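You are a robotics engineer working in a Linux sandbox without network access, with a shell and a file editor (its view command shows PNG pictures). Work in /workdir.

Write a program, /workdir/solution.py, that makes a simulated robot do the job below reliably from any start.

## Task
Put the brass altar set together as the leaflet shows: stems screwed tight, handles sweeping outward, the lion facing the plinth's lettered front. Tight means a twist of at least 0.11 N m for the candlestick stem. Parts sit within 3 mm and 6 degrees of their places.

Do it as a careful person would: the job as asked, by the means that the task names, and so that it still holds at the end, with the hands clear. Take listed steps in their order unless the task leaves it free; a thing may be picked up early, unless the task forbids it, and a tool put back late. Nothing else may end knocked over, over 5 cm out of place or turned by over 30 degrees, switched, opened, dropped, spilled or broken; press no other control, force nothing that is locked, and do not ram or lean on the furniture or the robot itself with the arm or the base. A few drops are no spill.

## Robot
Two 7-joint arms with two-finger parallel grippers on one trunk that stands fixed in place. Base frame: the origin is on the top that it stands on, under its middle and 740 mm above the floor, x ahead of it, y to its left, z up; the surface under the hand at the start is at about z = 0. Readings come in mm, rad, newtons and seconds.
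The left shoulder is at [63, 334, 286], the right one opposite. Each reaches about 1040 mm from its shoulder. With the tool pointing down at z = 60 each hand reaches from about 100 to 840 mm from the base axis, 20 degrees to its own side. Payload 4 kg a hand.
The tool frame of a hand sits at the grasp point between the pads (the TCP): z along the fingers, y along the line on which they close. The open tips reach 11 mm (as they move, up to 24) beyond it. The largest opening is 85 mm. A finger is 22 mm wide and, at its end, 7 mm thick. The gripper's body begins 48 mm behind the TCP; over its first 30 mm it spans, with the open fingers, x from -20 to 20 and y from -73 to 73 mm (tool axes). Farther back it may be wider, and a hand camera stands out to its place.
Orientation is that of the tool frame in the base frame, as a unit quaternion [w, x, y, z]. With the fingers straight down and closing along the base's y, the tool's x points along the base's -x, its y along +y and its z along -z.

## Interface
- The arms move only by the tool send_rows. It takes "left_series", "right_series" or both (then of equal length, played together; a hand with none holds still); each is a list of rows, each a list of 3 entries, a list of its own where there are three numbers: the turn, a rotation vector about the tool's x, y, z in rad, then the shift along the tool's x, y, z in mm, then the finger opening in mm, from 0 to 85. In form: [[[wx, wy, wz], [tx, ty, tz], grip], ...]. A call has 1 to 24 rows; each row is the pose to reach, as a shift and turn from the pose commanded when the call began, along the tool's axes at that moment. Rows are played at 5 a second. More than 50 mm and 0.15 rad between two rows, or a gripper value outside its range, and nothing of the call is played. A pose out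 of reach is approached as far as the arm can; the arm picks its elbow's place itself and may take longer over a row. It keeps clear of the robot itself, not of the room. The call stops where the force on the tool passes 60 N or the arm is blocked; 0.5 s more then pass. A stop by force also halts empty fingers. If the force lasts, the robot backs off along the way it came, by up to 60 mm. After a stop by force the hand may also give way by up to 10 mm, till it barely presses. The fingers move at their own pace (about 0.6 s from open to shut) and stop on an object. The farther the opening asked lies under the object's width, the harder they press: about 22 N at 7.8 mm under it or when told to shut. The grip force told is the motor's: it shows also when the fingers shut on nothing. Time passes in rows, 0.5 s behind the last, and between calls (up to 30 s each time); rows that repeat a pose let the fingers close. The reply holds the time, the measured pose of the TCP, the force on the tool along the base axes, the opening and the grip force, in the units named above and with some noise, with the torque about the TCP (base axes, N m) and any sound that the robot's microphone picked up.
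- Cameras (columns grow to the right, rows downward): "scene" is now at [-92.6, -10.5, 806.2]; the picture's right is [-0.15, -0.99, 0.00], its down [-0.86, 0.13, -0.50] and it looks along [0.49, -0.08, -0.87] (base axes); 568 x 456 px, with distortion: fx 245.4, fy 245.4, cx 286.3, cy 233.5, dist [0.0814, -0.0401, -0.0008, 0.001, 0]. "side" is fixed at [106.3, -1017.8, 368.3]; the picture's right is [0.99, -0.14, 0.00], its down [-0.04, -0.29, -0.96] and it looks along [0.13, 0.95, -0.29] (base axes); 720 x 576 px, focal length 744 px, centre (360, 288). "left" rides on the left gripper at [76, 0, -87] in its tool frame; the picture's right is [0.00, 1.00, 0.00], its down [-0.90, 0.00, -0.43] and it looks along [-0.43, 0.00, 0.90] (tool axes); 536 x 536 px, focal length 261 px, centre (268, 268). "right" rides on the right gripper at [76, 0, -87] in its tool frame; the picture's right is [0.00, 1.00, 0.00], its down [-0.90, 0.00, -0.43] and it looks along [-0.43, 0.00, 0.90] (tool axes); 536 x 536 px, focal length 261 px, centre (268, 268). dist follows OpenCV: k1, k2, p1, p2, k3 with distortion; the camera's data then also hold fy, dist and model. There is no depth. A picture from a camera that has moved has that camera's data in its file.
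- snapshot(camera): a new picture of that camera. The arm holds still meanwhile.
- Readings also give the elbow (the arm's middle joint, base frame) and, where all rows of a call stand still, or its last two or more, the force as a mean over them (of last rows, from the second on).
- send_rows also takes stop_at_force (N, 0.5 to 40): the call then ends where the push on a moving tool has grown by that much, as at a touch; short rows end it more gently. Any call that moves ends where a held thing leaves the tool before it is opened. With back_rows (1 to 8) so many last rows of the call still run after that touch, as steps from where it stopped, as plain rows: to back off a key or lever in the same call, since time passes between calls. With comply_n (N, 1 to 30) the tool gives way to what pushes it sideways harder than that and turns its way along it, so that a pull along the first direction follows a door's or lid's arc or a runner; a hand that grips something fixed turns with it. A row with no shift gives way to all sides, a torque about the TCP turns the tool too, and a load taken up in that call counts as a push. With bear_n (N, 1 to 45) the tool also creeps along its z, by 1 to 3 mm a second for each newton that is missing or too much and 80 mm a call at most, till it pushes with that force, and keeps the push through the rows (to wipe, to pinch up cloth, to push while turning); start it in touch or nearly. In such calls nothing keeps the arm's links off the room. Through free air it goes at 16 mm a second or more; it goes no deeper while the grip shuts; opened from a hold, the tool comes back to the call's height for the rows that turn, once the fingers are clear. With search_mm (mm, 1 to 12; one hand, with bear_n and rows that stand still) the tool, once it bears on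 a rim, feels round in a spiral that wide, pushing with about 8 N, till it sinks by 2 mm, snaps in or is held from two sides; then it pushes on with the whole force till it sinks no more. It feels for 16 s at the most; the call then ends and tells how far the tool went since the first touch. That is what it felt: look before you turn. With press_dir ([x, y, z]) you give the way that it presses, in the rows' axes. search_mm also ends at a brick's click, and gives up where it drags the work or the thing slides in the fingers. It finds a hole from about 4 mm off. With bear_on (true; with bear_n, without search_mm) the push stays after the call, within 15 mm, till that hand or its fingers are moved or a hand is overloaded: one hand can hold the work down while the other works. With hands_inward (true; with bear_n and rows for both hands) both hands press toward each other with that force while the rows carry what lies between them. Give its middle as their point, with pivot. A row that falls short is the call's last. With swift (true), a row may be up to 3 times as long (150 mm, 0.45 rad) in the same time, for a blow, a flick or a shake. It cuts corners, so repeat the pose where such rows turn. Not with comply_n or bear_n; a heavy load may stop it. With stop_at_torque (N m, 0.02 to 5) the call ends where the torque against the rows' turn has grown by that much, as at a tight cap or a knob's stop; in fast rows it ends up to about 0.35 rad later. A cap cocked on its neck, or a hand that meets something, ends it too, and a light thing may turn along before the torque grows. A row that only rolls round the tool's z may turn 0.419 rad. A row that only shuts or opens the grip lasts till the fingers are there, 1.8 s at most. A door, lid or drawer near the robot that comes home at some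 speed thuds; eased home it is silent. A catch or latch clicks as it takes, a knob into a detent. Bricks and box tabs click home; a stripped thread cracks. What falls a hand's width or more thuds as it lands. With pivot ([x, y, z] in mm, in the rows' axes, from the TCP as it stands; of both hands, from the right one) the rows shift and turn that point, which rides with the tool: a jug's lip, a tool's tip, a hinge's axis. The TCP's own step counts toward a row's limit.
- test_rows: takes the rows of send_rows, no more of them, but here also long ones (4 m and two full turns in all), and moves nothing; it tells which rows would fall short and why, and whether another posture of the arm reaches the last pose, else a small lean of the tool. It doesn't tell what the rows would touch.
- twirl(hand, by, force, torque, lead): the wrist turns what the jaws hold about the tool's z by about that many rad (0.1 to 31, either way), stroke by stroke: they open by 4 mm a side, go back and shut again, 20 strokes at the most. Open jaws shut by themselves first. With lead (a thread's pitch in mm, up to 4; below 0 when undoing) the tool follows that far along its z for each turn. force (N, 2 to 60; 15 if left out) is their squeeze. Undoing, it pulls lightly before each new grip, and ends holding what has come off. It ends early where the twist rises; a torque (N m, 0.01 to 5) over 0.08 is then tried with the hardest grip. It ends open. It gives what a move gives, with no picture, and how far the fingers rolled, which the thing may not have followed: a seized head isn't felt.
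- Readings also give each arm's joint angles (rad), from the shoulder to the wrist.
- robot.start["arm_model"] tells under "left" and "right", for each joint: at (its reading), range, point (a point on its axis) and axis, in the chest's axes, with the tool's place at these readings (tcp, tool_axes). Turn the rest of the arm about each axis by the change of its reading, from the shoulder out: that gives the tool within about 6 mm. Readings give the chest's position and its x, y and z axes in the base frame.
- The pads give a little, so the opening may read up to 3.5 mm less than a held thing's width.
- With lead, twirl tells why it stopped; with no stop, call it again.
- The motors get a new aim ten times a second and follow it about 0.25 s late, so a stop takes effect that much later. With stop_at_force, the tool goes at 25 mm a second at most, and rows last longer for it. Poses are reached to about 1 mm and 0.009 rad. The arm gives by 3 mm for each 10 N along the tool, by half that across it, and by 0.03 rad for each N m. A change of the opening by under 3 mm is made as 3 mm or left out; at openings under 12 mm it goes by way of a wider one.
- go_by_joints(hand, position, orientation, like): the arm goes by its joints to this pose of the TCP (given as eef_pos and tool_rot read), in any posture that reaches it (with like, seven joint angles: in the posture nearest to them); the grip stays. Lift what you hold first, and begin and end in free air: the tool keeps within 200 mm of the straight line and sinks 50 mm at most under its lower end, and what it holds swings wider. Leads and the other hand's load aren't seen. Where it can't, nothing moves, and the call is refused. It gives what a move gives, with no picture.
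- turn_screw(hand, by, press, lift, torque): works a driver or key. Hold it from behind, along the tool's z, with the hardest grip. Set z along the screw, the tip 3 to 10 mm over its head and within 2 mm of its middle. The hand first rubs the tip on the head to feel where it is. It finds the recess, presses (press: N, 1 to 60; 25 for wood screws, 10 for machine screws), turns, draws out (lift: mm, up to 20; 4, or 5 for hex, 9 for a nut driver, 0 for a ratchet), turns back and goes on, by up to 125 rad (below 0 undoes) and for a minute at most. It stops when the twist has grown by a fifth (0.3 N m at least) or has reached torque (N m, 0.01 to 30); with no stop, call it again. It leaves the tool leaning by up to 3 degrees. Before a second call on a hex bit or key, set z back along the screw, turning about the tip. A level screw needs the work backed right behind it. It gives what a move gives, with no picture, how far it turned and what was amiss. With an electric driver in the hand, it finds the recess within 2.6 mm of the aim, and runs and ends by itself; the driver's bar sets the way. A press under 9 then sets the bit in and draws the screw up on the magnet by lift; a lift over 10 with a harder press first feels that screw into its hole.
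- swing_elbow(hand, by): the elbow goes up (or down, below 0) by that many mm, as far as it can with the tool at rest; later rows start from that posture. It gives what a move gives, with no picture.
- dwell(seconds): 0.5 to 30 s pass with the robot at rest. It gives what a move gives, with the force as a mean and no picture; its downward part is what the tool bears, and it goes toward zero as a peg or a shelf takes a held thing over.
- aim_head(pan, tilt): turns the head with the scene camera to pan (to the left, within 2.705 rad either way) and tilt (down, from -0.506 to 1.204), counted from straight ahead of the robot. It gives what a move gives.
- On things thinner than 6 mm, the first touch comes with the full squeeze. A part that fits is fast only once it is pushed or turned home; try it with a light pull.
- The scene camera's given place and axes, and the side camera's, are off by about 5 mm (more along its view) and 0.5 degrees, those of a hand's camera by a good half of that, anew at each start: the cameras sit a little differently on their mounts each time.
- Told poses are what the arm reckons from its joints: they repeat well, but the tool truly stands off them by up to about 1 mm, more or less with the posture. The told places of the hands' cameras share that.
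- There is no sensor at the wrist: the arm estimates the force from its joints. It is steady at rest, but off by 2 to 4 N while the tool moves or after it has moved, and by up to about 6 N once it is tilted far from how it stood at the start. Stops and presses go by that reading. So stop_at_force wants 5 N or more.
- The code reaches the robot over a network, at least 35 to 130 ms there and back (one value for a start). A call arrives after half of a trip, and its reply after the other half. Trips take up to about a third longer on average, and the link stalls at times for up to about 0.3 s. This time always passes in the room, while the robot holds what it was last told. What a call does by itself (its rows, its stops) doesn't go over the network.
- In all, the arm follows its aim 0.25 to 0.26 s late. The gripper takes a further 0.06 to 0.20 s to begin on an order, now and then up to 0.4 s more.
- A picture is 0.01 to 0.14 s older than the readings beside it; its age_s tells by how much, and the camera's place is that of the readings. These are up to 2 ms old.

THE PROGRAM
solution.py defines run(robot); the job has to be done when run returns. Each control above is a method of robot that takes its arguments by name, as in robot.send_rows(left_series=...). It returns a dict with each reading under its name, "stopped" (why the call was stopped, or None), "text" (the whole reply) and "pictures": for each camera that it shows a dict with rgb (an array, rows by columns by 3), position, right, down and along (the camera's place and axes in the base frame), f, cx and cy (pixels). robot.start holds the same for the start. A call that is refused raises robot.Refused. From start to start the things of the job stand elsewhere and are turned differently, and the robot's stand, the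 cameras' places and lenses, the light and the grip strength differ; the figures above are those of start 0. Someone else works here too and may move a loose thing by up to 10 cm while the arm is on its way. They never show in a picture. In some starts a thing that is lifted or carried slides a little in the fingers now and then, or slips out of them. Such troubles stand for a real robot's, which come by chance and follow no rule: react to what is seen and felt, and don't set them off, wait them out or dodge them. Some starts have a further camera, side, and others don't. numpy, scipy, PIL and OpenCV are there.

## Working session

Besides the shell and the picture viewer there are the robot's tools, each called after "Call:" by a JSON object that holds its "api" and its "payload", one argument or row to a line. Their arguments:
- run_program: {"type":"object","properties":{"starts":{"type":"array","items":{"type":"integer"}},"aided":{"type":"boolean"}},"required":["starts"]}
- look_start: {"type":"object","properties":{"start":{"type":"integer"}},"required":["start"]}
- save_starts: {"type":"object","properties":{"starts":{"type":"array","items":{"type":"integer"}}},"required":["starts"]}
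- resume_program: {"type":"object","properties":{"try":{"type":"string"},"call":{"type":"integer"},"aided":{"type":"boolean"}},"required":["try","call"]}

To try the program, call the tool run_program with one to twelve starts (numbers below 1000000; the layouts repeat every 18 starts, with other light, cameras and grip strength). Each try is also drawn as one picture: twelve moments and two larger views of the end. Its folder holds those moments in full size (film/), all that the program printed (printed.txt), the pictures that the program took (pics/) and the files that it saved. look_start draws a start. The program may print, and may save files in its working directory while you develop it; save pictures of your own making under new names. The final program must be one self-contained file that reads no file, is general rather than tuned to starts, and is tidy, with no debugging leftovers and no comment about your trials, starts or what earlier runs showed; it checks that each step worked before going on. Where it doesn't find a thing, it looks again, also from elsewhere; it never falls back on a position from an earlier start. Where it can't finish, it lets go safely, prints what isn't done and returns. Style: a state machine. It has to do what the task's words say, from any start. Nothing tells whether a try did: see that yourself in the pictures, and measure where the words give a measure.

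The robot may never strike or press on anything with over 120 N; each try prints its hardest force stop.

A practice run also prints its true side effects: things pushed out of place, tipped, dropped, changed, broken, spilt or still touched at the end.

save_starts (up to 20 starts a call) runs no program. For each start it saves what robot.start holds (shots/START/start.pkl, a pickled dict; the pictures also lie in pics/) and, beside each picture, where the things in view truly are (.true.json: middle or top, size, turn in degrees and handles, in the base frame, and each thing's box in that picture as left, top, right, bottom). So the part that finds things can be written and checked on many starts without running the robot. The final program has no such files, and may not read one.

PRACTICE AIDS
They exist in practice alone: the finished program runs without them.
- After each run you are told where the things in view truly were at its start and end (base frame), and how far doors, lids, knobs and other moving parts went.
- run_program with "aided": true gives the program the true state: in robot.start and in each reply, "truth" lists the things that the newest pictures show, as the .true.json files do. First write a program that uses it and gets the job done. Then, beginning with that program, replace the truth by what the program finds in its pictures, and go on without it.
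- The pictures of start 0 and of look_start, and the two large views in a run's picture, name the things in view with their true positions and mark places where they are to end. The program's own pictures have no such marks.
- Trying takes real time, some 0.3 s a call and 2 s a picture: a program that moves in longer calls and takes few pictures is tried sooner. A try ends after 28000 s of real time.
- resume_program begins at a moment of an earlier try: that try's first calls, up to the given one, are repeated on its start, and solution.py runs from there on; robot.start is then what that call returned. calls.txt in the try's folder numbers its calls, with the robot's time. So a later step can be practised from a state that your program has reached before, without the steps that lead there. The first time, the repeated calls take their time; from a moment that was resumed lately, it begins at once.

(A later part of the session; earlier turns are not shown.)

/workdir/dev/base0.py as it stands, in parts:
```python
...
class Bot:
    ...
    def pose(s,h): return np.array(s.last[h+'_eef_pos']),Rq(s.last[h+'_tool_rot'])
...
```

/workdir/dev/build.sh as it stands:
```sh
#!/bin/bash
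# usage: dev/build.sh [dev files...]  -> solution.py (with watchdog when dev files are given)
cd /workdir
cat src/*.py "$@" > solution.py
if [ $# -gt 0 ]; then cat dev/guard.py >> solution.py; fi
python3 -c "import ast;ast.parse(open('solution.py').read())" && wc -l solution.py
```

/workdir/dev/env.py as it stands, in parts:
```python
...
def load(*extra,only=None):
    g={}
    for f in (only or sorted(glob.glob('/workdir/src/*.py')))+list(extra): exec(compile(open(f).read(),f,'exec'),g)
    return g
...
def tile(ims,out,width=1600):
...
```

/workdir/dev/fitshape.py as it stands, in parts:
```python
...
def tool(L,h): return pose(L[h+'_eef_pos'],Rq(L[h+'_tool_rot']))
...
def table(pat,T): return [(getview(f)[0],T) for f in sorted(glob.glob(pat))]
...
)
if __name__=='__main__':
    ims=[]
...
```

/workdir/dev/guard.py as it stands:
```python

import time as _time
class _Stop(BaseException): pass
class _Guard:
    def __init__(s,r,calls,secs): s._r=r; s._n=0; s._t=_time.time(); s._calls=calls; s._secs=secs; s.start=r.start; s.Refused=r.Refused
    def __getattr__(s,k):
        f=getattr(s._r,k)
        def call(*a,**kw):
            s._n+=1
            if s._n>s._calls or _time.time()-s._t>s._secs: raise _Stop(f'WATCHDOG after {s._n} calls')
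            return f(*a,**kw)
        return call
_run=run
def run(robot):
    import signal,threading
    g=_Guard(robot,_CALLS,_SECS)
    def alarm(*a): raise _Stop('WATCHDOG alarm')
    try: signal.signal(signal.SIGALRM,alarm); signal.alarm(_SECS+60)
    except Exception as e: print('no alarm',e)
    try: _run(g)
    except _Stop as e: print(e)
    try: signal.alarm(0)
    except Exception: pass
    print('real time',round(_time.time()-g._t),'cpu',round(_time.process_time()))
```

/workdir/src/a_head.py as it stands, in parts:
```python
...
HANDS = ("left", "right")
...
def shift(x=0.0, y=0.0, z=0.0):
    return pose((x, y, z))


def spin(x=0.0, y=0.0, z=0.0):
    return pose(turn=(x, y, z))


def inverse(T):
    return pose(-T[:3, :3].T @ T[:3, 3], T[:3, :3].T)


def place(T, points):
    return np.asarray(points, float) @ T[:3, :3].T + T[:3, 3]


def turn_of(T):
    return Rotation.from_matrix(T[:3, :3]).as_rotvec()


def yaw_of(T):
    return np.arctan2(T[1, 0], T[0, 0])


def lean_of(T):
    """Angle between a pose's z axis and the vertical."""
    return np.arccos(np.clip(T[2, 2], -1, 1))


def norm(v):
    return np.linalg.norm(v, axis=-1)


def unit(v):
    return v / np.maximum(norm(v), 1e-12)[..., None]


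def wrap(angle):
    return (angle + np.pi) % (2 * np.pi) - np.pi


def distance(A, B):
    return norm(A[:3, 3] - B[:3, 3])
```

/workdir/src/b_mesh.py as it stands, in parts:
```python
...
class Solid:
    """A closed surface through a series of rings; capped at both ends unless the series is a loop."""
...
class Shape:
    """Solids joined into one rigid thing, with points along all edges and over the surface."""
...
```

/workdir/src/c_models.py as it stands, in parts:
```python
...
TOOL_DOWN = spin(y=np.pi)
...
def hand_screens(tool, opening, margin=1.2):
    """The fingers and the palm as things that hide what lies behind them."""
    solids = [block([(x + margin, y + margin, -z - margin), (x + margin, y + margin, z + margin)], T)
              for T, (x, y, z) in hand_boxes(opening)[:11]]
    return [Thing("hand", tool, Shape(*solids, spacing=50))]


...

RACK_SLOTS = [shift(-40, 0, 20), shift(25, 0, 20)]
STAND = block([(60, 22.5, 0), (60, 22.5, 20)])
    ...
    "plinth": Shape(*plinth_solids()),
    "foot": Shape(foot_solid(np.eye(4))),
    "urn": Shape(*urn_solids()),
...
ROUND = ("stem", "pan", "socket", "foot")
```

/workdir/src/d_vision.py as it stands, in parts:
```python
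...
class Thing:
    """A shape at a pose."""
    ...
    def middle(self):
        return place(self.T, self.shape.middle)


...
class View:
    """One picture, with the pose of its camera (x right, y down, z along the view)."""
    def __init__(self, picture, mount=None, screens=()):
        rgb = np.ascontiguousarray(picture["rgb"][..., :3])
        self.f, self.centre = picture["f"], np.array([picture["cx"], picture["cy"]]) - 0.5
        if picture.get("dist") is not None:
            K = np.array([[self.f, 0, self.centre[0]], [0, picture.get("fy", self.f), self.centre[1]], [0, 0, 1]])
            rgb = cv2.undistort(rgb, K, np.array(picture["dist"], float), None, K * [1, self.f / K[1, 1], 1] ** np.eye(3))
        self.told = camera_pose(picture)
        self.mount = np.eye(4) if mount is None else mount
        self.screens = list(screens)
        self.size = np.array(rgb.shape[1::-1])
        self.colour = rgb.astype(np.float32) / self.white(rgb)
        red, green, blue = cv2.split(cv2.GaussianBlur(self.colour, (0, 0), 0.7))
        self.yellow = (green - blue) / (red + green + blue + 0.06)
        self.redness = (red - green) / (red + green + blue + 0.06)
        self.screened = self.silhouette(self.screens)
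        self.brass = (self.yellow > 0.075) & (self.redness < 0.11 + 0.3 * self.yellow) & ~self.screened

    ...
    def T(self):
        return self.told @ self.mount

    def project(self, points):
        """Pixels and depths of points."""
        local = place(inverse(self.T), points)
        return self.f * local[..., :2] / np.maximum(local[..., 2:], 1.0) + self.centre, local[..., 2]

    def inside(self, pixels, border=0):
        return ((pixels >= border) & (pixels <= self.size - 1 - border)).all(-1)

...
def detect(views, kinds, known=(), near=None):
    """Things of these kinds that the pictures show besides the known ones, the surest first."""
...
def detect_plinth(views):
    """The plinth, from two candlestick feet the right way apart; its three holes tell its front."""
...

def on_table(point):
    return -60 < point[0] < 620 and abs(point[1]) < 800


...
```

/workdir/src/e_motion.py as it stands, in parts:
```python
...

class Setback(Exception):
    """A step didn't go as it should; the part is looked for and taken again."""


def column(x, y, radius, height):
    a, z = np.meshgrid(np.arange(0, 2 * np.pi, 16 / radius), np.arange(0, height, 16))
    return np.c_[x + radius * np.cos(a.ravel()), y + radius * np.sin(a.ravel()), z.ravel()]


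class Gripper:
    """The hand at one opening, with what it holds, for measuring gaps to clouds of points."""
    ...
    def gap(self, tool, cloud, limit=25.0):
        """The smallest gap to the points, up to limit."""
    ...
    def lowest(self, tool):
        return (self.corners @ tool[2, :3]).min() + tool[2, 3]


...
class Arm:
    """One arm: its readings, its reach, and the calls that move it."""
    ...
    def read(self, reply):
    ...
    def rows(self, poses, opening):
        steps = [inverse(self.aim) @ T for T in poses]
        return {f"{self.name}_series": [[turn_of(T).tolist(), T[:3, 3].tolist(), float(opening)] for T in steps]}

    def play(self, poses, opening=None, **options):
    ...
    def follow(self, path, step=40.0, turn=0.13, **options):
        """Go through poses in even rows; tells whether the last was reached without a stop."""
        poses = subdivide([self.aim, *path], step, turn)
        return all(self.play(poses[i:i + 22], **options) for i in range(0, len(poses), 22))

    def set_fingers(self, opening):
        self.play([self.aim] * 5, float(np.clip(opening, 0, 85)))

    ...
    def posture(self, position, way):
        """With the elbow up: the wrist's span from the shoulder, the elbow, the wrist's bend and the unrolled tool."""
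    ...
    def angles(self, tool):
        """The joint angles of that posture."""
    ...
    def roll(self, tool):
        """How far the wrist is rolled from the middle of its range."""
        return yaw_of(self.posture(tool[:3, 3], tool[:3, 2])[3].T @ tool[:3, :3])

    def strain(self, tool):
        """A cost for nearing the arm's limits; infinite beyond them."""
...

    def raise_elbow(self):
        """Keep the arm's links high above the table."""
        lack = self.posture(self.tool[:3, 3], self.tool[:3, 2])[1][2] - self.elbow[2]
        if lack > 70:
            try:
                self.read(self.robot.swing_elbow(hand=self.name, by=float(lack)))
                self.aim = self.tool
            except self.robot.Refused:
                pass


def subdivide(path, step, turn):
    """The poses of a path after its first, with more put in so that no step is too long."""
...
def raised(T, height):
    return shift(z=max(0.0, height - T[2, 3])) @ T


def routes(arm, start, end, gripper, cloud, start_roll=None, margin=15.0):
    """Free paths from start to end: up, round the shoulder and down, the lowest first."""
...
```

Call:
{"api": "run_program", "payload": {
  "starts": [12,13,15,16,17],
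  "aided": true
}}

```text
start 12: the program ran to its end; ended at 47 s after 20 calls; force stops 0; side effects: none; picture: runs/010_start12/film.png
truly, at the start (base frame, mm): altar plinth middle [354.0, -198.0, 31.0], turned -90.0 degrees; brass urn middle [373.0, -464.0, 51.0], turned -72.0 degrees; urn handle middle [212.0, -535.0, 45.0], turned -71.0 degrees; urn handle middle [233.0, -596.0, 45.0], turned -71.0 degrees; lion lid middle [262.0, -400.0, 32.0], turned 172.0 degrees; drip pan middle [206.0, -241.0, 7.0], turned 92.0 degrees; candle socket middle [108.0, 44.0, 16.0], turned 80.0 degrees; drip pan middle [459.0, -113.0, 7.0], turned -18.0 degrees; candle socket middle [239.0, -65.0, 16.0], turned 8.0 degrees; candlestick stem middle [371.0, 57.0, 14.0], turned 36.0 degrees; candlestick stem middle [300.0, -596.0, 45.0], turned -93.0 degrees; red gift box lid flap middle [530.0, -200.0, 2.0], turned to -0.0 degrees (shut 90.0, open 0.0); altar set leaflet middle [568.0, 177.0, 133.0], turned -92.0 degrees; handle stand middle [223.0, -566.0, 10.0], turned -71.0 degrees; red gift box right lid wing middle [595.0, -106.0, 2.0], turned to 0.0 degrees (shut 90.0, open 0.0); red gift box lid middle [597.0, -200.0, 2.0], turned to -0.0 degrees (shut 90.0, open 0.0)
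truly, at the end (base frame, mm): altar plinth middle [354.0, -198.0, 31.0], turned -90.0 degrees; brass urn middle [373.0, -464.0, 51.0], turned -72.0 degrees; urn handle middle [212.0, -535.0, 45.0], turned -71.0 degrees; urn handle middle [233.0, -596.0, 45.0], turned -71.0 degrees; lion lid middle [262.0, -400.0, 32.0], turned 172.0 degrees; drip pan middle [206.0, -241.0, 7.0], turned 92.0 degrees; candle socket middle [108.0, 44.0, 16.0], turned 80.0 degrees; drip pan middle [459.0, -113.0, 7.0], turned -18.0 degrees; candle socket middle [239.0, -65.0, 16.0], turned 8.0 degrees; candlestick stem middle [371.0, 57.0, 14.0], turned 36.0 degrees; candlestick stem middle [300.0, -596.0, 45.0], turned -93.0 degrees; handle stand middle [223.0, -566.0, 10.0], turned -71.0 degrees
truly, parts that move: red gift box lid flap turns from 90 (shut) to 0 (open) degrees: -0 at the start, -0 to -0 on the way, -0 at the end; red gift box right lid wing turns from 90 (shut) to 0 (open) degrees: 0 at the start, 0 to 0 on the way, 0 at the end; red gift box lid turns from 90 (shut) to 0 (open) degrees: -0 at the start, -0 to -0 on the way, -0 at the end; red gift box left lid wing turns from 90 (shut) to 0 (open) degrees: 0 at the start, 0 to 0 on the way, 0 at the end
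real time 34 cpu 1

start 13: the program ran to its end; ended at 50 s after 20 calls; force stops 0; side effects: none; picture: runs/010_start13/film.png
truly, at the start (base frame, mm): altar plinth middle [381.0, 213.0, 31.0], turned -94.0 degrees; brass urn middle [379.0, -72.0, 51.0], turned 96.0 degrees; urn handle middle [248.0, -43.0, 45.0], turned -61.0 degrees; urn handle middle [280.0, -100.0, 45.0], turned -61.0 degrees; lion lid middle [260.0, 58.0, 32.0], turned -68.0 degrees; candle socket middle [206.0, 129.0, 16.0], turned 81.0 degrees; drip pan middle [317.0, 570.0, 7.0], turned -45.0 degrees; candle socket middle [339.0, 408.0, 16.0], turned 6.0 degrees; candlestick stem middle [158.0, 304.0, 14.0], turned 94.0 degrees; candlestick stem middle [299.0, -215.0, 45.0], turned -55.0 degrees; altar set leaflet middle [589.0, 556.0, 133.0], turned -85.0 degrees; handle stand middle [264.0, -72.0, 10.0], turned -61.0 degrees; gift box leaflet middle [551.0, -180.0, 133.0], turned 90.0 degrees; red gift box right lid wing middle [595.0, 294.0, 2.0], turned to 0.0 degrees (shut 90.0, open 0.0); baked mooncake middle [750.0, 435.0, 16.0], turned 90.0 degrees; red gift box left lid wing middle [595.0, 105.0, 2.0], turned to 0.0 degrees (shut 90.0, open 0.0)
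truly, at the end (base frame, mm): altar plinth middle [381.0, 213.0, 31.0], turned -94.0 degrees; brass urn middle [379.0, -72.0, 51.0], turned 96.0 degrees; urn handle middle [248.0, -43.0, 45.0], turned -61.0 degrees; urn handle middle [280.0, -100.0, 45.0], turned -61.0 degrees; lion lid middle [260.0, 58.0, 32.0], turned -68.0 degrees; drip pan middle [134.0, 465.0, 7.0], turned -92.0 degrees; candle socket middle [206.0, 129.0, 16.0], turned 81.0 degrees; drip pan middle [317.0, 570.0, 7.0], turned -45.0 degrees; candle socket middle [339.0, 408.0, 16.0], turned 6.0 degrees; candlestick stem middle [158.0, 304.0, 14.0], turned 94.0 degrees; candlestick stem middle [299.0, -215.0, 45.0], turned -55.0 degrees; pink banded bamboo tube middle [320.0, -675.0, 9.0], turned -90.0 degrees; red banded bamboo tube middle [335.0, -723.0, 9.0], turned -90.0 degrees; orange banded bamboo tube middle [335.0, -627.0, 9.0], turned -90.0 degrees
truly, parts that move: red gift box right lid wing turns from 90 (shut) to 0 (open) degrees: 0 at the start, 0 to 0 on the way, 0 at the end; red gift box left lid wing turns from 90 (shut) to 0 (open) degrees: 0 at the start, 0 to 0 on the way, 0 at the end; red gift box lid flap turns from 90 (shut) to 0 (open) degrees: -0 at the start, -0 to -0 on the way, -0 at the end; red gift box lid turns from 90 (shut) to 0 (open) degrees: -0 at the start, -0 to -0 on the way, -0 at the end
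real time 35 cpu 1

start 15: the program ran to its end; ended at 51 s after 20 calls; force stops 0; side effects: none; picture: runs/010_start15/film.png
truly, at the start (base frame, mm): altar plinth middle [360.0, 200.0, 31.0], turned -90.0 degrees; brass urn middle [139.0, 64.0, 51.0], turned 61.0 degrees; urn handle middle [298.0, -75.0, 45.0], turned -105.0 degrees; urn handle middle [281.0, -137.0, 45.0], turned -105.0 degrees; lion lid middle [465.0, 169.0, 32.0], turned -149.0 degrees; drip pan middle [395.0, 664.0, 7.0], turned 130.0 degrees; candle socket middle [250.0, 130.0, 16.0], turned -5.0 degrees; drip pan middle [240.0, 467.0, 7.0], turned 138.0 degrees; candle socket middle [216.0, 263.0, 16.0], turned -13.0 degrees; candlestick stem middle [400.0, 446.0, 45.0], turned -103.0 degrees; candlestick stem middle [414.0, -45.0, 45.0], turned -73.0 degrees; altar set leaflet middle [564.0, 567.0, 133.0], turned -89.0 degrees; red gift box right lid wing middle [595.0, 294.0, 2.0], turned to 0.0 degrees (shut 90.0, open 0.0); red gift box lid flap middle [530.0, 200.0, 2.0], turned to -0.0 degrees (shut 90.0, open 0.0); handle stand middle [290.0, -107.0, 10.0], turned -105.0 degrees; gift box leaflet middle [551.0, -180.0, 133.0], turned 90.0 degrees
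truly, at the end (base frame, mm): altar plinth middle [360.0, 200.0, 31.0], turned -90.0 degrees; brass urn middle [139.0, 64.0, 51.0], turned 61.0 degrees; urn handle middle [298.0, -75.0, 45.0], turned -105.0 degrees; urn handle middle [281.0, -137.0, 45.0], turned -105.0 degrees; lion lid middle [465.0, 169.0, 32.0], turned -149.0 degrees; drip pan middle [395.0, 664.0, 7.0], turned 130.0 degrees; candle socket middle [250.0, 130.0, 16.0], turned -5.0 degrees; drip pan middle [240.0, 467.0, 7.0], turned 138.0 degrees; candle socket middle [216.0, 263.0, 16.0], turned -13.0 degrees; candlestick stem middle [400.0, 446.0, 45.0], turned -103.0 degrees; candlestick stem middle [414.0, -45.0, 45.0], turned -73.0 degrees; pink banded bamboo tube middle [320.0, -675.0, 9.0], turned -90.0 degrees; red banded bamboo tube middle [335.0, -723.0, 9.0], turned -90.0 degrees; orange banded bamboo tube middle [335.0, -627.0, 9.0], turned -90.0 degrees
truly, parts that move: red gift box right lid wing turns from 90 (shut) to 0 (open) degrees: 0 at the start, 0 to 0 on the way, 0 at the end; red gift box lid flap turns from 90 (shut) to 0 (open) degrees: -0 at the start, -0 to -0 on the way, -0 at the end; red gift box left lid wing turns from 90 (shut) to 0 (open) degrees: 0 at the start, 0 to 0 on the way, 0 at the end; red gift box lid turns from 90 (shut) to 0 (open) degrees: -0 at the start, -0 to -0 on the way, -0 at the end
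real time 33 cpu 1

start 16: the program ran to its end; ended at 50 s after 20 calls; force stops 0; side effects: none; picture: runs/010_start16/film.png
truly, at the start (base frame, mm): altar plinth middle [292.0, 59.0, 31.0], turned -89.0 degrees; brass urn middle [108.0, -140.0, 51.0], turned 108.0 degrees; urn handle middle [330.0, -182.0, 45.0], turned -107.0 degrees; urn handle middle [311.0, -244.0, 45.0], turned -107.0 degrees; lion lid middle [222.0, -413.0, 32.0], turned -94.0 degrees; drip pan middle [410.0, 87.0, 7.0], turned -10.0 degrees; candle socket middle [37.0, 221.0, 16.0], turned -119.0 degrees; drip pan middle [296.0, 422.0, 7.0], turned 110.0 degrees; candle socket middle [304.0, 343.0, 16.0], turned 130.0 degrees; candlestick stem middle [164.0, 262.0, 14.0], turned -100.0 degrees; candlestick stem middle [292.0, -346.0, 45.0], turned -113.0 degrees; gift box leaflet middle [501.0, -330.0, 133.0], turned 90.0 degrees; red gift box right lid wing middle [545.0, 144.0, 2.0], turned to 0.0 degrees (shut 90.0, open 0.0); red gift box lid flap middle [480.0, 50.0, 2.0], turned to -0.0 degrees (shut 90.0, open 0.0); red gift box lid middle [547.0, 50.0, 2.0], turned to -0.0 degrees (shut 90.0, open 0.0); altar set leaflet middle [498.0, 404.0, 133.0], turned -94.0 degrees
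truly, at the end (base frame, mm): altar plinth middle [292.0, 59.0, 31.0], turned -89.0 degrees; brass urn middle [108.0, -140.0, 51.0], turned 108.0 degrees; urn handle middle [330.0, -182.0, 45.0], turned -107.0 degrees; urn handle middle [311.0, -244.0, 45.0], turned -107.0 degrees; lion lid middle [222.0, -413.0, 32.0], turned -94.0 degrees; drip pan middle [410.0, 87.0, 7.0], turned -10.0 degrees; candle socket middle [37.0, 221.0, 16.0], turned -119.0 degrees; drip pan middle [296.0, 422.0, 7.0], turned 110.0 degrees; candle socket middle [304.0, 343.0, 16.0], turned 130.0 degrees; candlestick stem middle [164.0, 262.0, 14.0], turned -100.0 degrees; candlestick stem middle [292.0, -346.0, 45.0], turned -113.0 degrees; teal banded bamboo tube middle [285.0, -729.0, 9.0], turned -90.0 degrees; orange banded bamboo tube middle [285.0, -777.0, 9.0], turned -90.0 degrees; pink banded bamboo tube middle [270.0, -825.0, 9.0], turned -90.0 degrees
truly, parts that move: red gift box right lid wing turns from 90 (shut) to 0 (open) degrees: 0 at the start, 0 to 0 on the way, 0 at the end; red gift box lid flap turns from 90 (shut) to 0 (open) degrees: -0 at the start, -0 to -0 on the way, -0 at the end; red gift box lid turns from 90 (shut) to 0 (open) degrees: -0 at the start, -0 to -0 on the way, -0 at the end; red gift box left lid wing turns from 90 (shut) to 0 (open) degrees: 0 at the start, 0 to 0 on the way, 0 at the end; red gift box left back ear turns from 90 (shut) to 0 (open) degrees: 0 at the start, 0 to 0 on the way, 0 at the end
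real time 34 cpu 1

start 17: the program ran to its end; ended at 50 s after 20 calls; force stops 0; side effects: none; picture: runs/010_start17/film.png
truly, at the start (base frame, mm): altar plinth middle [360.0, 200.0, 31.0], turned -90.0 degrees; brass urn middle [373.0, -35.0, 51.0], turned -73.0 degrees; urn handle middle [206.0, -65.0, 45.0], turned -89.0 degrees; urn handle middle [207.0, -130.0, 45.0], turned -89.0 degrees; lion lid middle [234.0, 66.0, 32.0], turned -58.0 degrees; drip pan middle [209.0, 327.0, 7.0], turned 74.0 degrees; candle socket middle [183.0, 434.0, 16.0], turned 121.0 degrees; drip pan middle [358.0, 565.0, 7.0], turned 84.0 degrees; candle socket middle [215.0, 524.0, 16.0], turned 126.0 degrees; candlestick stem middle [326.0, 426.0, 14.0], turned -5.0 degrees; candlestick stem middle [347.0, -170.0, 45.0], turned -101.0 degrees; altar set leaflet middle [560.0, 573.0, 133.0], turned -94.0 degrees; gift box leaflet middle [551.0, -180.0, 133.0], turned 90.0 degrees; handle stand middle [206.0, -98.0, 10.0], turned -89.0 degrees; red gift box lid flap middle [530.0, 200.0, 2.0], turned to -0.0 degrees (shut 90.0, open 0.0); red gift box left lid wing middle [595.0, 105.0, 2.0], turned to 0.0 degrees (shut 90.0, open 0.0)
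truly, at the end (base frame, mm): altar plinth middle [360.0, 200.0, 31.0], turned -90.0 degrees; brass urn middle [373.0, -35.0, 51.0], turned -73.0 degrees; urn handle middle [206.0, -65.0, 45.0], turned -89.0 degrees; urn handle middle [207.0, -130.0, 45.0], turned -89.0 degrees; lion lid middle [234.0, 66.0, 32.0], turned -58.0 degrees; drip pan middle [209.0, 327.0, 7.0], turned 74.0 degrees; candle socket middle [183.0, 434.0, 16.0], turned 121.0 degrees; drip pan middle [358.0, 565.0, 7.0], turned 84.0 degrees; candle socket middle [215.0, 524.0, 16.0], turned 126.0 degrees; candlestick stem middle [326.0, 426.0, 14.0], turned -5.0 degrees; candlestick stem middle [347.0, -170.0, 45.0], turned -101.0 degrees; pink banded bamboo tube middle [320.0, -675.0, 9.0], turned -90.0 degrees; red banded bamboo tube middle [335.0, -723.0, 9.0], turned -90.0 degrees; orange banded bamboo tube middle [335.0, -627.0, 9.0], turned -90.0 degrees
truly, parts that move: red gift box lid flap turns from 90 (shut) to 0 (open) degrees: -0 at the start, -0 to -0 on the way, -0 at the end; red gift box left lid wing turns from 90 (shut) to 0 (open) degrees: 0 at the start, 0 to 0 on the way, 0 at the end; red gift box lid turns from 90 (shut) to 0 (open) degrees: -0 at the start, -0 to -0 on the way, -0 at the end; red gift box right lid wing turns from 90 (shut) to 0 (open) degrees: 0 at the start, 0 to 0 on the way, 0 at the end
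real time 36 cpu 1
```

```bash
cd /workdir; cat > dev/t_survey.py <<'E'
import sys,time,glob,pickle
from dev.env import *
g=load(); globals().update({k:v for k,v in g.items() if not k.startswith('__')})
NAMES={'altar plinth':'plinth','brass urn':'urn','lion lid':'lid','drip pan':'pan','candle socket':'socket','candlestick stem':'stem','handle stand':'rack','gift box leaflet':'leaflet','altar set leaflet':'leaflet','xylophone leaflet':'leaflet'}
def get(s):
    d=pickle.load(open(sorted(glob.glob(f'runs/0[01][09]_start{s}/survey.pkl'))[-1],'rb'))
    mounts={n:np.eye(4) for n in HANDS}
    views=[View(v['pic']) if v['name']=='scene' else View(v['pic'],mounts[v['name']],hand_screens(v['tool'],v['width'])) for v in d['views']]
    return views,[dict(t,kind=NAMES[t['name']]) for t in d['truth'] if t['name'] in NAMES]
def report(things,truth):
    out=[];left=list(truth)
    for t in things:
        c=min(truth,key=lambda u:norm(np.array(u['centre'][:2])-t.middle[:2]))
        e=norm(np.array(c['centre'][:2])-t.middle[:2])
        dy=np.degrees(wrap((yaw_of(t.T) if lean_of(t.T)<1 else np.arctan2(t.T[1,2],t.T[0,2]))-np.radians(c['yaw'])))
        if t.kind in ROUND and lean_of(t.T)<1: dy=0
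        ok=c['kind']==t.kind and e<(25 if t.kind=='leaflet' else 8) and abs(dy)<8 and abs(np.degrees(lean_of(t.T))-c['tilt'])<10
        if ok and c in left: left.remove(c)
        out.append(('' if ok else '!!BAD ')+f"{t.kind}{'' if ok else t.middle.round()} {e:.0f}/{dy:.0f} {getattr(t,'score',0):.2f}")
    print('  '+'; '.join(out)); 
    if left: print('  !!MISSED',[(u['kind'],u['centre']) for u in left])
if __name__=='__main__':
  for s in map(int,sys.argv[1:]):
    views,truth=get(s); t0=time.time()
    p=detect_plinth(views[1:]); t1=time.time()
    found=detect(views[1:],('urn','rack','lid','stem','pan','socket'),[p] if p else [])
    print(s,'t %.1f %.1f'%(t1-t0,time.time()-t1)); report(([p] if p else [])+found,[t for t in truth if t['kind']!='leaflet'])
E
timeout 500 python3 -m dev.t_survey 0 8
```

```text
0 t 0.3 3.6
  plinth 0/0 0.00; lid 2/-2 0.64; pan 3/0 0.64; urn 1/1 0.58; stem 2/-0 0.53; rack 4/-0 0.53; pan 3/0 0.48; stem 3/0 0.45
  !!MISSED [('socket', [213.0, 2.0, 16.0]), ('socket', [218.0, 107.0, 16.0])]
8 t 1.3 4.6
  plinth 2/0 0.00; stem 3/0 0.81; urn 2/0 0.80; rack 4/-1 0.70; pan 3/0 0.68; lid 3/3 0.66; pan 2/0 0.63; stem 2/-0 0.52
  !!MISSED [('socket', [310.0, 350.0, 16.0]), ('socket', [336.0, 261.0, 16.0])]
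```

```bash
cd /workdir && cat > dev/t_crop.py <<'E'
from dev.t_survey import *
ims=[]
for s in (0,8,2,5,13):
    views,truth=get(s)
    for t in [t for t in truth if t['kind']=='socket'][:1]:
        th=Thing('socket',pose([*t['centre'][:2],0]))
        for v in views[1:]:
            px,d=v.project(th.middle)
            if v.inside(px,25) and not v.screened[int(px[1]),int(px[0])]:
                x,y=px.astype(int); a=np.clip(v.colour[y-22:y+22,x-22:x+22,::-1]*215,0,255).astype('u1'); m=np.dstack([v.brass[y-22:y+22,x-22:x+22]*255]*3).astype('u1')
                ims.append(cv2.resize(np.vstack([a,m]),None,fx=3,fy=3,interpolation=cv2.INTER_NEAREST))
p=pickle.load(open('runs/003_start9/sock_0.0_0.0.pkl','rb'))['pic']['rgb'][:,:,::-1]
ims.append(np.ascontiguousarray(p))
tile(ims,'v/s.png',1600)
E
python3 -m dev.t_crop
```

```text
(no output)
```

View /workdir/v/s.png

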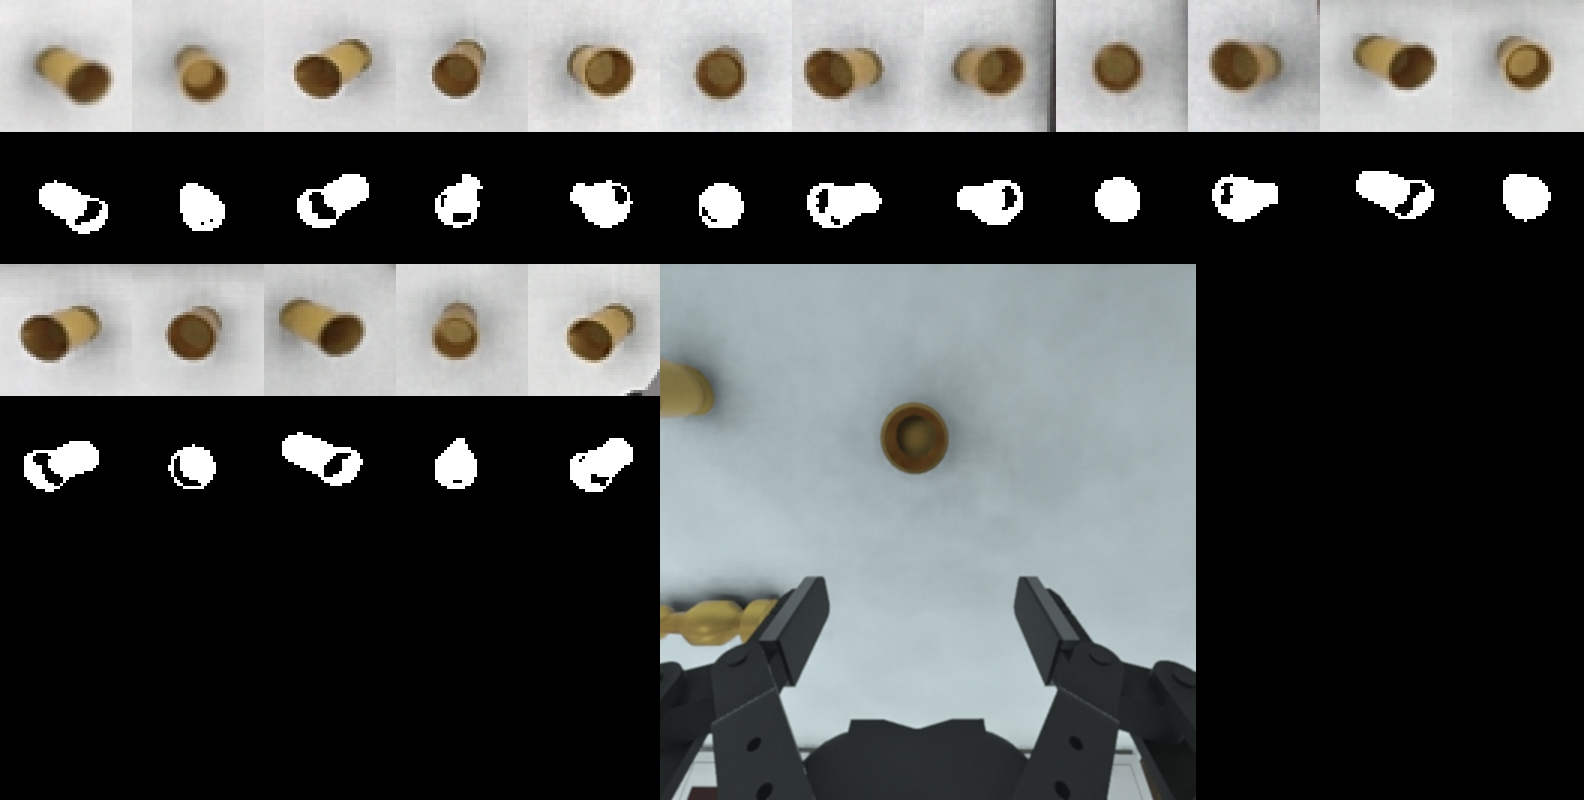

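```bash
cd /workdir && python3 - <<'E'
s=open('src/d_vision.py').read()
s=s.replace("(self.redness < 0.11 + 0.3 * self.yellow)","(self.redness < 0.09 + 0.9 * self.yellow)")
s=s.replace('''def on_table(point):''','''def detect_leaflets(view):
    """The leaflets that stand along the far side of the work, from their outlines in the head's picture."""
    grey = cv2.GaussianBlur(np.log(view.colour + 0.1), (0, 0), 0.9)
    slopes = np.stack([cv2.Sobel(grey, cv2.CV_32F, *order) / 8 for order in ((1, 0), (0, 1))], -1)
    bearings = np.arange(12) * np.pi / 12
    strength = norm(np.moveaxis(slopes @ [np.cos(bearings), np.sin(bearings)], 2, -1))
    strength = np.maximum(strength - np.roll(strength, 6, -1), 0)
    strength = strength / (strength + 0.02)
    spots = np.stack(np.meshgrid(np.arange(440, 680, 5), np.arange(-900, 900, 5), [0]), -1).reshape(-1, 3)
    best, yaws = np.zeros(len(spots)), np.zeros(len(spots))
    for yaw in np.add.outer([-np.pi / 2, np.pi / 2], np.arange(-0.27, 0.28, 0.03)).ravel():
        corners = view.project(spots[:, None] + place(spin(z=yaw), LEAFLET_BOARD))[0].astype(np.float32)
        sides = np.roll(corners, -1, 1) - corners
        across = np.round(np.arctan2(sides[..., 0], -sides[..., 1]) * 12 / np.pi).astype(int) % 12
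        pixels = np.round(corners + np.linspace(0.03, 0.97, 14)[:, None, None, None] * sides).astype(int)
        x, y = np.moveaxis(np.clip(pixels, 0, view.size - 1), -1, 0)
        score = np.sqrt((strength[y, x, across] * view.inside(pixels)).mean(0)).mean(1) ** 2
        best, yaws = np.maximum(score, best), np.where(score > best, yaw, yaws)
    leaflets = []
    for _ in range(3):
        i = best.argmax()
        if best[i] > 0.42:
            leaflets.append(Thing("leaflet", pose(spots[i], (0, 0, yaws[i]))))
            leaflets[-1].score = best[i]
        best[np.abs(spots[:, 1] - spots[i, 1]) < 400] = 0
    return leaflets


def on_table(point):''')
open('src/d_vision.py','w').write(s)
s=open('src/c_models.py').read()
s=s.replace('''RACK_SLOTS =''','''def leaflet_solids():
    """A board that leans back on two fins."""
    fins = [Solid([[(x + dx, *corner) for corner in ((-92, 0), (52, 0), (22, 210))] for dx in (-1, 1)]) for x in (-120, 120)]
    return [Solid([LEAFLET_BOARD, LEAFLET_BOARD + (0, 3, 0)]), *fins]


LEAFLET_BOARD = np.array([(-210, -96, 0), (210, -96, 0), (210, 50, 265), (-210, 50, 265)], float)
RACK_SLOTS =''')
s=s.replace('''    "foot": Shape(''','''    "leaflet": Shape(*leaflet_solids(), spacing=4),
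    "foot": Shape(''')
open('src/c_models.py','w').write(s)
E
cat > dev/t_leaf.py <<'E'
from dev.t_survey import *
ims=[]
for s in map(int,sys.argv[1:]):
    views,truth=get(s); t0=time.time()
    L=detect_leaflets(views[0])
    print(s,'%.1f'%(time.time()-t0),[(l.T[:2,3].round().tolist(),round(np.degrees(yaw_of(l.T))),round(l.score,2)) for l in L],'truth',[(t['centre'][:2],t['yaw']) for t in truth if t['kind']=='leaflet'])
    im=np.clip(views[0].colour[:,:,::-1]*215,0,255).astype('u1').copy()
    for l in L:
        for so in l.shape.solids: cv2.polylines(im,[views[0].project(place(l.T,so.rings[0]))[0].round().astype(np.int32)],True,(0,0,255))
    ims.append(im[60:330])
tile(ims[:9],'v/s.png',1710)
E
python3 -m dev.t_leaf 0 1 2 3 4 5 6 7 8 9 10 11 12 13 15 16 17
```

```text
0 1.8 [([555.0, -415.0], 90, np.float64(0.71)), ([560.0, 350.0], -87, np.float64(0.7)), ([580.0, -855.0], -87, np.float64(0.56))] truth [([551.0, -430.0], 90.0), ([533.0, 333.0], -88.0)]
1 1.6 [([565.0, 470.0], -81, np.float64(0.74)), ([545.0, -275.0], 90, np.float64(0.71)), ([570.0, -715.0], -87, np.float64(0.54))] truth [([576.0, 477.0], -81.0), ([559.0, -720.0], -90.0), ([551.0, -280.0], 90.0)]
2 1.7 [([545.0, -280.0], 90, np.float64(0.72)), ([565.0, 460.0], -90, np.float64(0.72))] truth [([576.0, 464.0], -89.0), ([551.0, -280.0], 90.0), ([559.0, -720.0], -90.0)]
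3 1.6 [([495.0, -440.0], 90, np.float64(0.77)), ([515.0, 295.0], -87, np.float64(0.75))] truth [([501.0, -430.0], 90.0), ([509.0, -870.0], -90.0), ([508.0, 299.0], -86.0)]
4 1.7 [([560.0, 330.0], -85, np.float64(0.74)), ([550.0, -430.0], 90, np.float64(0.67))] truth [([551.0, -430.0], 90.0), ([565.0, 328.0], -85.0)]
5 1.6 [([565.0, -435.0], 90, np.float64(0.76)), ([610.0, 325.0], -90, np.float64(0.73)), ([575.0, -880.0], -90, np.float64(0.52))] truth [([551.0, -430.0], 90.0), ([585.0, 317.0], -92.0)]
6 1.7 [([570.0, 370.0], -88, np.float64(0.74)), ([540.0, -375.0], 90, np.float64(0.72))] truth [([551.0, -380.0], 90.0), ([570.0, 367.0], -90.0)]
7 1.7 [([605.0, 315.0], -90, np.float64(0.74)), ([550.0, -440.0], 90, np.float64(0.74))] truth [([551.0, -430.0], 90.0), ([601.0, 314.0], -90.0)]
8 1.9 [([540.0, 285.0], -90, np.float64(0.75)), ([555.0, -485.0], 90, np.float64(0.71))] truth [([551.0, -480.0], 90.0), ([538.0, 279.0], -89.0)]
9 1.8 [([570.0, 370.0], -93, np.float64(0.7)), ([535.0, -370.0], 90, np.float64(0.68)), ([555.0, -805.0], -87, np.float64(0.52))] truth [([551.0, -380.0], 90.0), ([587.0, 370.0], -92.0)]
10 1.8 [([495.0, 285.0], -92, np.float64(0.77)), ([520.0, -465.0], 90, np.float64(0.77))] truth [([551.0, -480.0], 90.0), ([519.0, 284.0], -90.0)]
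11 1.9 [([545.0, -625.0], -90, np.float64(0.79)), ([530.0, -185.0], 90, np.float64(0.75)), ([560.0, 570.0], -95, np.float64(0.7))] truth [([551.0, -180.0], 90.0), ([576.0, 578.0], -94.0), ([559.0, -620.0], -90.0)]
12 1.9 [([575.0, 180.0], -93, np.float64(0.76)), ([550.0, -585.0], 90, np.float64(0.73))] truth [([568.0, 177.0], -92.0), ([551.0, -580.0], 90.0)]
13 1.8 [([540.0, -615.0], -90, np.float64(0.82)), ([580.0, 550.0], -87, np.float64(0.71)), ([535.0, -180.0], 88, np.float64(0.64))] truth [([589.0, 556.0], -85.0), ([551.0, -180.0], 90.0), ([559.0, -620.0], -90.0)]
15 1.8 [([555.0, -635.0], -90, np.float64(0.79)), ([565.0, 550.0], -88, np.float64(0.7)), ([545.0, -190.0], 88, np.float64(0.69))] truth [([564.0, 567.0], -89.0), ([551.0, -180.0], 90.0), ([559.0, -620.0], -90.0)]
16 1.7 [([525.0, 410.0], -92, np.float64(0.74)), ([510.0, -335.0], 90, np.float64(0.7)), ([515.0, -785.0], -90, np.float64(0.59))] truth [([501.0, -330.0], 90.0), ([498.0, 404.0], -94.0), ([509.0, -770.0], -90.0)]
17 1.8 [([565.0, -625.0], -90, np.float64(0.78)), ([580.0, 585.0], -93, np.float64(0.72)), ([545.0, -180.0], 90, np.float64(0.71))] truth [([560.0, 573.0], -94.0), ([551.0, -180.0], 90.0), ([559.0, -620.0], -90.0)]
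```

View /workdir/v/s.png

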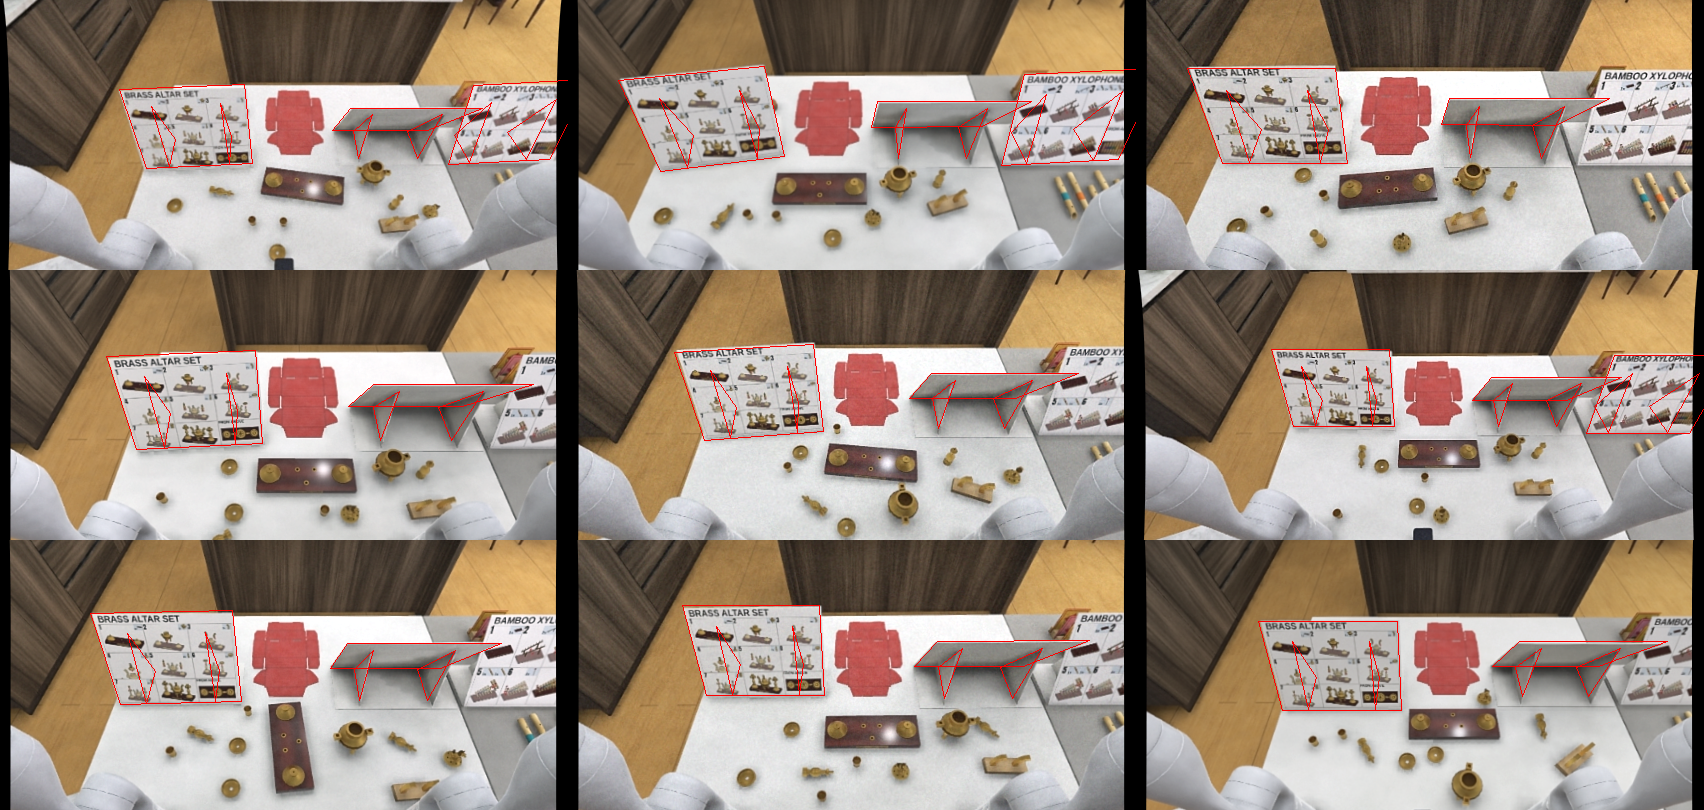

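```bash
cd /workdir && python3 - <<'E'
s=open('src/e_motion.py').read()
s=s.replace('''        steps = [inverse(self.aim) @ T for T in poses]
        return {f"{self.name}_series": [[turn_of(T).tolist(), T[:3, 3].tolist(), float(opening)] for T in steps]}
''','''        rows, turn = [], np.zeros(3)
        for step in inverse(self.aim) @ np.array(poses):
            short = turn_of(step)
            turn = min(short, short - 2 * np.pi * unit(short), key=lambda vector: norm(vector - turn))
            rows.append([turn.tolist(), step[:3, 3].tolist(), float(opening)])
        return {f"{self.name}_series": rows}
''')
s=s.replace('''    def raise_elbow(self):
        """Keep the arm's links high above the table."""
        lack = self.posture(self.tool[:3, 3], self.tool[:3, 2])[1][2] - self.elbow[2]
        if lack > 70:
            try:
                self.read(self.robot.swing_elbow(hand=self.name, by=float(lack)))
                self.aim = self.tool
            except self.robot.Refused:
                pass
''','''    def fly(self, goal):
        """Go by the joints to a pose high above the table, ending with the elbow up; tells whether it got there."""
        if self.aim[2, 3] < FLIGHT_HEIGHT - 1:
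            self.follow([raised(self.aim, FLIGHT_HEIGHT)])
        quaternion = np.roll(Rotation.from_matrix(goal[:3, :3]).as_quat(), 1)
        self.read(self.robot.go_by_joints(hand=self.name, position=goal[:3, 3].tolist(), orientation=quaternion.tolist(),
                                          like=[float(angle) for angle in self.angles(goal)]))
        arrived = distance(self.tool, goal) < 6 and not self.stopped
        self.aim, self.parked = goal if arrived else self.tool, False
        return arrived
''')
s=s.replace('''class Setback(Exception):''','''FLIGHT_HEIGHT = 335.0


class Setback(Exception):''')
open('src/e_motion.py','w').write(s)
E
cat > dev/x4.py <<'E'

_CALLS,_SECS=1300,520
import pickle
def upright(x,y,z,yaw): return pose((x,y,z),(0,0,yaw))@TOOL_DOWN
def run(robot):
    arms=[Arm(robot,n) for n in HANDS]
    for arm in arms: arm.fly(upright(130,arm.side*700,400,np.pi+arm.side*1.2))
    arm=arms[0]; arm.fly(upright(360,100,335,np.pi-0.65)); arm.set_fingers(45)
    rng=np.random.default_rng(1); out=[]; t0=_time.time()
    fix=np.vstack([column(60,330,46,330),column(60,-330,46,330),column(-15,0,45,400)])
    G=Gripper(45)
    for i in range(20000):
        if len(out)>=1100 or _time.time()-t0>420: break
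        c=[(60,330),(60,-330),(-15,0),(60,330)][len(out)%4]
        a=rng.uniform(-1.7,1.7); r=rng.uniform(90,190)
        p=np.array([c[0]+r*np.cos(a),c[1]+r*np.sin(a),rng.uniform(15,110)])
        T=upright(*p,rng.uniform(-np.pi,np.pi))@spin(y=rng.uniform(-1.1,1.1))
        S=T@shift(z=-70)
        if not(np.isfinite(arm.strain(T)) and np.isfinite(arm.strain(S))) or abs(arm.roll(T))>2.6 or G.gap(T,fix)<3 or G.lowest(T)<0: continue
        path=next(routes(arm,arm.aim,S,G,fix,margin=40),None)
        if path is None: continue
        path=subdivide([arm.aim,*path],60,0.4)
        path=[path[i] for i in np.unique(np.linspace(0,len(path)-1,21).round().astype(int))]+[T@shift(z=-40),T@shift(z=-20),T]
        try: text=robot.test_rows(**arm.rows(path,45))['text']
        except robot.Refused as e: text='REFUSED '+str(e)
        out.append((T,path,text))
    pickle.dump((out,robot.start['arm_model']),open('oracle.pkl','wb')); print(len(out))
E
dev/build.sh dev/x4.py
```

```text
866 solution.py
```

Call:
{"api": "run_program", "payload": {
  "starts": [14],
  "aided": true
}}

```text
start 14: the program ran to its end; ended at 25 s after 6 calls; force stops 0; side effects: none; picture: runs/011_start14/film.png
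truly, at the start (base frame, mm): altar plinth middle [360.0, -150.0, 31.0], turned -90.0 degrees; brass urn middle [375.0, -386.0, 51.0], turned -72.0 degrees; urn handle middle [219.0, -519.0, 45.0], turned -71.0 degrees; urn handle middle [240.0, -580.0, 45.0], turned -71.0 degrees; lion lid middle [206.0, -420.0, 32.0], turned 153.0 degrees; drip pan middle [228.0, -248.0, 7.0], turned 52.0 degrees; candle socket middle [110.0, 169.0, 16.0], turned 154.0 degrees; drip pan middle [174.0, -111.0, 7.0], turned 59.0 degrees; candle socket middle [420.0, 48.0, 16.0], turned 6.0 degrees; candlestick stem middle [254.0, 82.0, 14.0], turned -125.0 degrees; candlestick stem middle [393.0, -523.0, 14.0], turned -89.0 degrees; gift box leaflet middle [551.0, -530.0, 133.0], turned 90.0 degrees; red gift box lid flap middle [530.0, -150.0, 2.0], turned to -0.0 degrees (shut 90.0, open 0.0); handle stand middle [230.0, -550.0, 10.0], turned -71.0 degrees; red gift box right lid wing middle [595.0, -56.0, 2.0], turned to 0.0 degrees (shut 90.0, open 0.0); altar set leaflet middle [557.0, 210.0, 133.0], turned -88.0 degrees
truly, at the end (base frame, mm): altar plinth middle [360.0, -150.0, 31.0], turned -90.0 degrees; brass urn middle [375.0, -386.0, 51.0], turned -72.0 degrees; urn handle middle [219.0, -519.0, 45.0], turned -71.0 degrees; urn handle middle [240.0, -580.0, 45.0], turned -71.0 degrees; lion lid middle [206.0, -420.0, 32.0], turned 153.0 degrees; drip pan middle [228.0, -248.0, 7.0], turned 52.0 degrees; candle socket middle [110.0, 169.0, 16.0], turned 154.0 degrees; drip pan middle [174.0, -111.0, 7.0], turned 59.0 degrees; candle socket middle [420.0, 48.0, 16.0], turned 6.0 degrees; candlestick stem middle [254.0, 82.0, 14.0], turned -125.0 degrees; candlestick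 stem middle [393.0, -523.0, 14.0], turned -89.0 degrees; altar set leaflet middle [557.0, 210.0, 133.0], turned -88.0 degrees; handle stand middle [230.0, -550.0, 10.0], turned -71.0 degrees; red gift box right lid wing middle [595.0, -56.0, 2.0], turned to 0.0 degrees (shut 90.0, open 0.0); red gift box lid flap middle [530.0, -150.0, 2.0], turned to -0.0 degrees (shut 90.0, open 0.0)
truly, parts that move: red gift box lid flap turns from 90 (shut) to 0 (open) degrees: -0 at the start, -0 to -0 on the way, -0 at the end; red gift box right lid wing turns from 90 (shut) to 0 (open) degrees: 0 at the start, 0 to 0 on the way, 0 at the end
0
real time 254 cpu 240
```

```bash
cd /workdir && cat >> dev/env.py <<'E'
class Fake:
    class Refused(Exception): pass
    def __init__(s,start=0): s.start=pickle.load(open(f'/workdir/shots/{start}/start.pkl','rb'))
E
python3 - <<'E'
from dev.env import *
import time,collections
g=load(); globals().update({k:v for k,v in g.items() if not k.startswith('__')})
def upright(x,y,z,yaw): return pose((x,y,z),(0,0,yaw))@TOOL_DOWN
arm=Arm(Fake(),'left'); arm.aim=upright(360,100,335,np.pi-0.65)
rng=np.random.default_rng(1)
fix=np.vstack([column(60,330,46,330),column(60,-330,46,330),column(-15,0,45,400)])
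G=Gripper(45); C=collections.Counter()
print(arm.strain(arm.aim),G.gap(arm.aim,fix),arm.roll(arm.aim))
for i in range(300):
    c=(60,330)
    a=rng.uniform(-1.7,1.7); r=rng.uniform(90,190)
    p=np.array([c[0]+r*np.cos(a),c[1]+r*np.sin(a),rng.uniform(15,110)])
    T=upright(*p,rng.uniform(-np.pi,np.pi))@spin(y=rng.uniform(-1.1,1.1))
    S=T@shift(z=-70)
    k=(np.isfinite(arm.strain(T)),np.isfinite(arm.strain(S)),abs(arm.roll(T))<2.6,G.gap(T,fix)>3,G.lowest(T)>0)
    if all(k): k=('route',next(routes(arm,arm.aim,S,G,fix,margin=20),None) is not None)
    C[tuple(map(str,k))]+=1
print(C)
E
```

```text
0.0 25.0 -0.004082724414360235
Counter({('False', 'False', 'True', 'True', 'True'): 55, ('False', 'False', 'True', 'False', 'True'): 54, ('route', 'True'): 44, ('True', 'True', 'False', 'True', 'True'): 30, ('False', 'False', 'False', 'False', 'True'): 26, ('False', 'True', 'True', 'True', 'True'): 23, ('False', 'True', 'False', 'True', 'True'): 15, ('False', 'False', 'False', 'True', 'True'): 8, ('True', 'True', 'True', 'True', 'False'): 6, ('True', 'True', 'False', 'False', 'True'): 6, ('False', 'True', 'False', 'False', 'True'): 5, ('False', 'False', 'True', 'False', 'False'): 5, ('False', 'False', 'True', 'True', 'False'): 5, ('True', 'True', 'True', 'False', 'True'): 3, ('False', 'True', 'True', 'True', 'False'): 3, ('False', 'True', 'True', 'False', 'True'): 3, ('False', 'False', 'False', 'False', 'False'): 3, ('True', 'True', 'False', 'True', 'False'): 3, ('route', 'False'): 1, ('False', 'True', 'True', 'False', 'False'): 1, ('False', 'False', 'False', 'True', 'False'): 1})
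```

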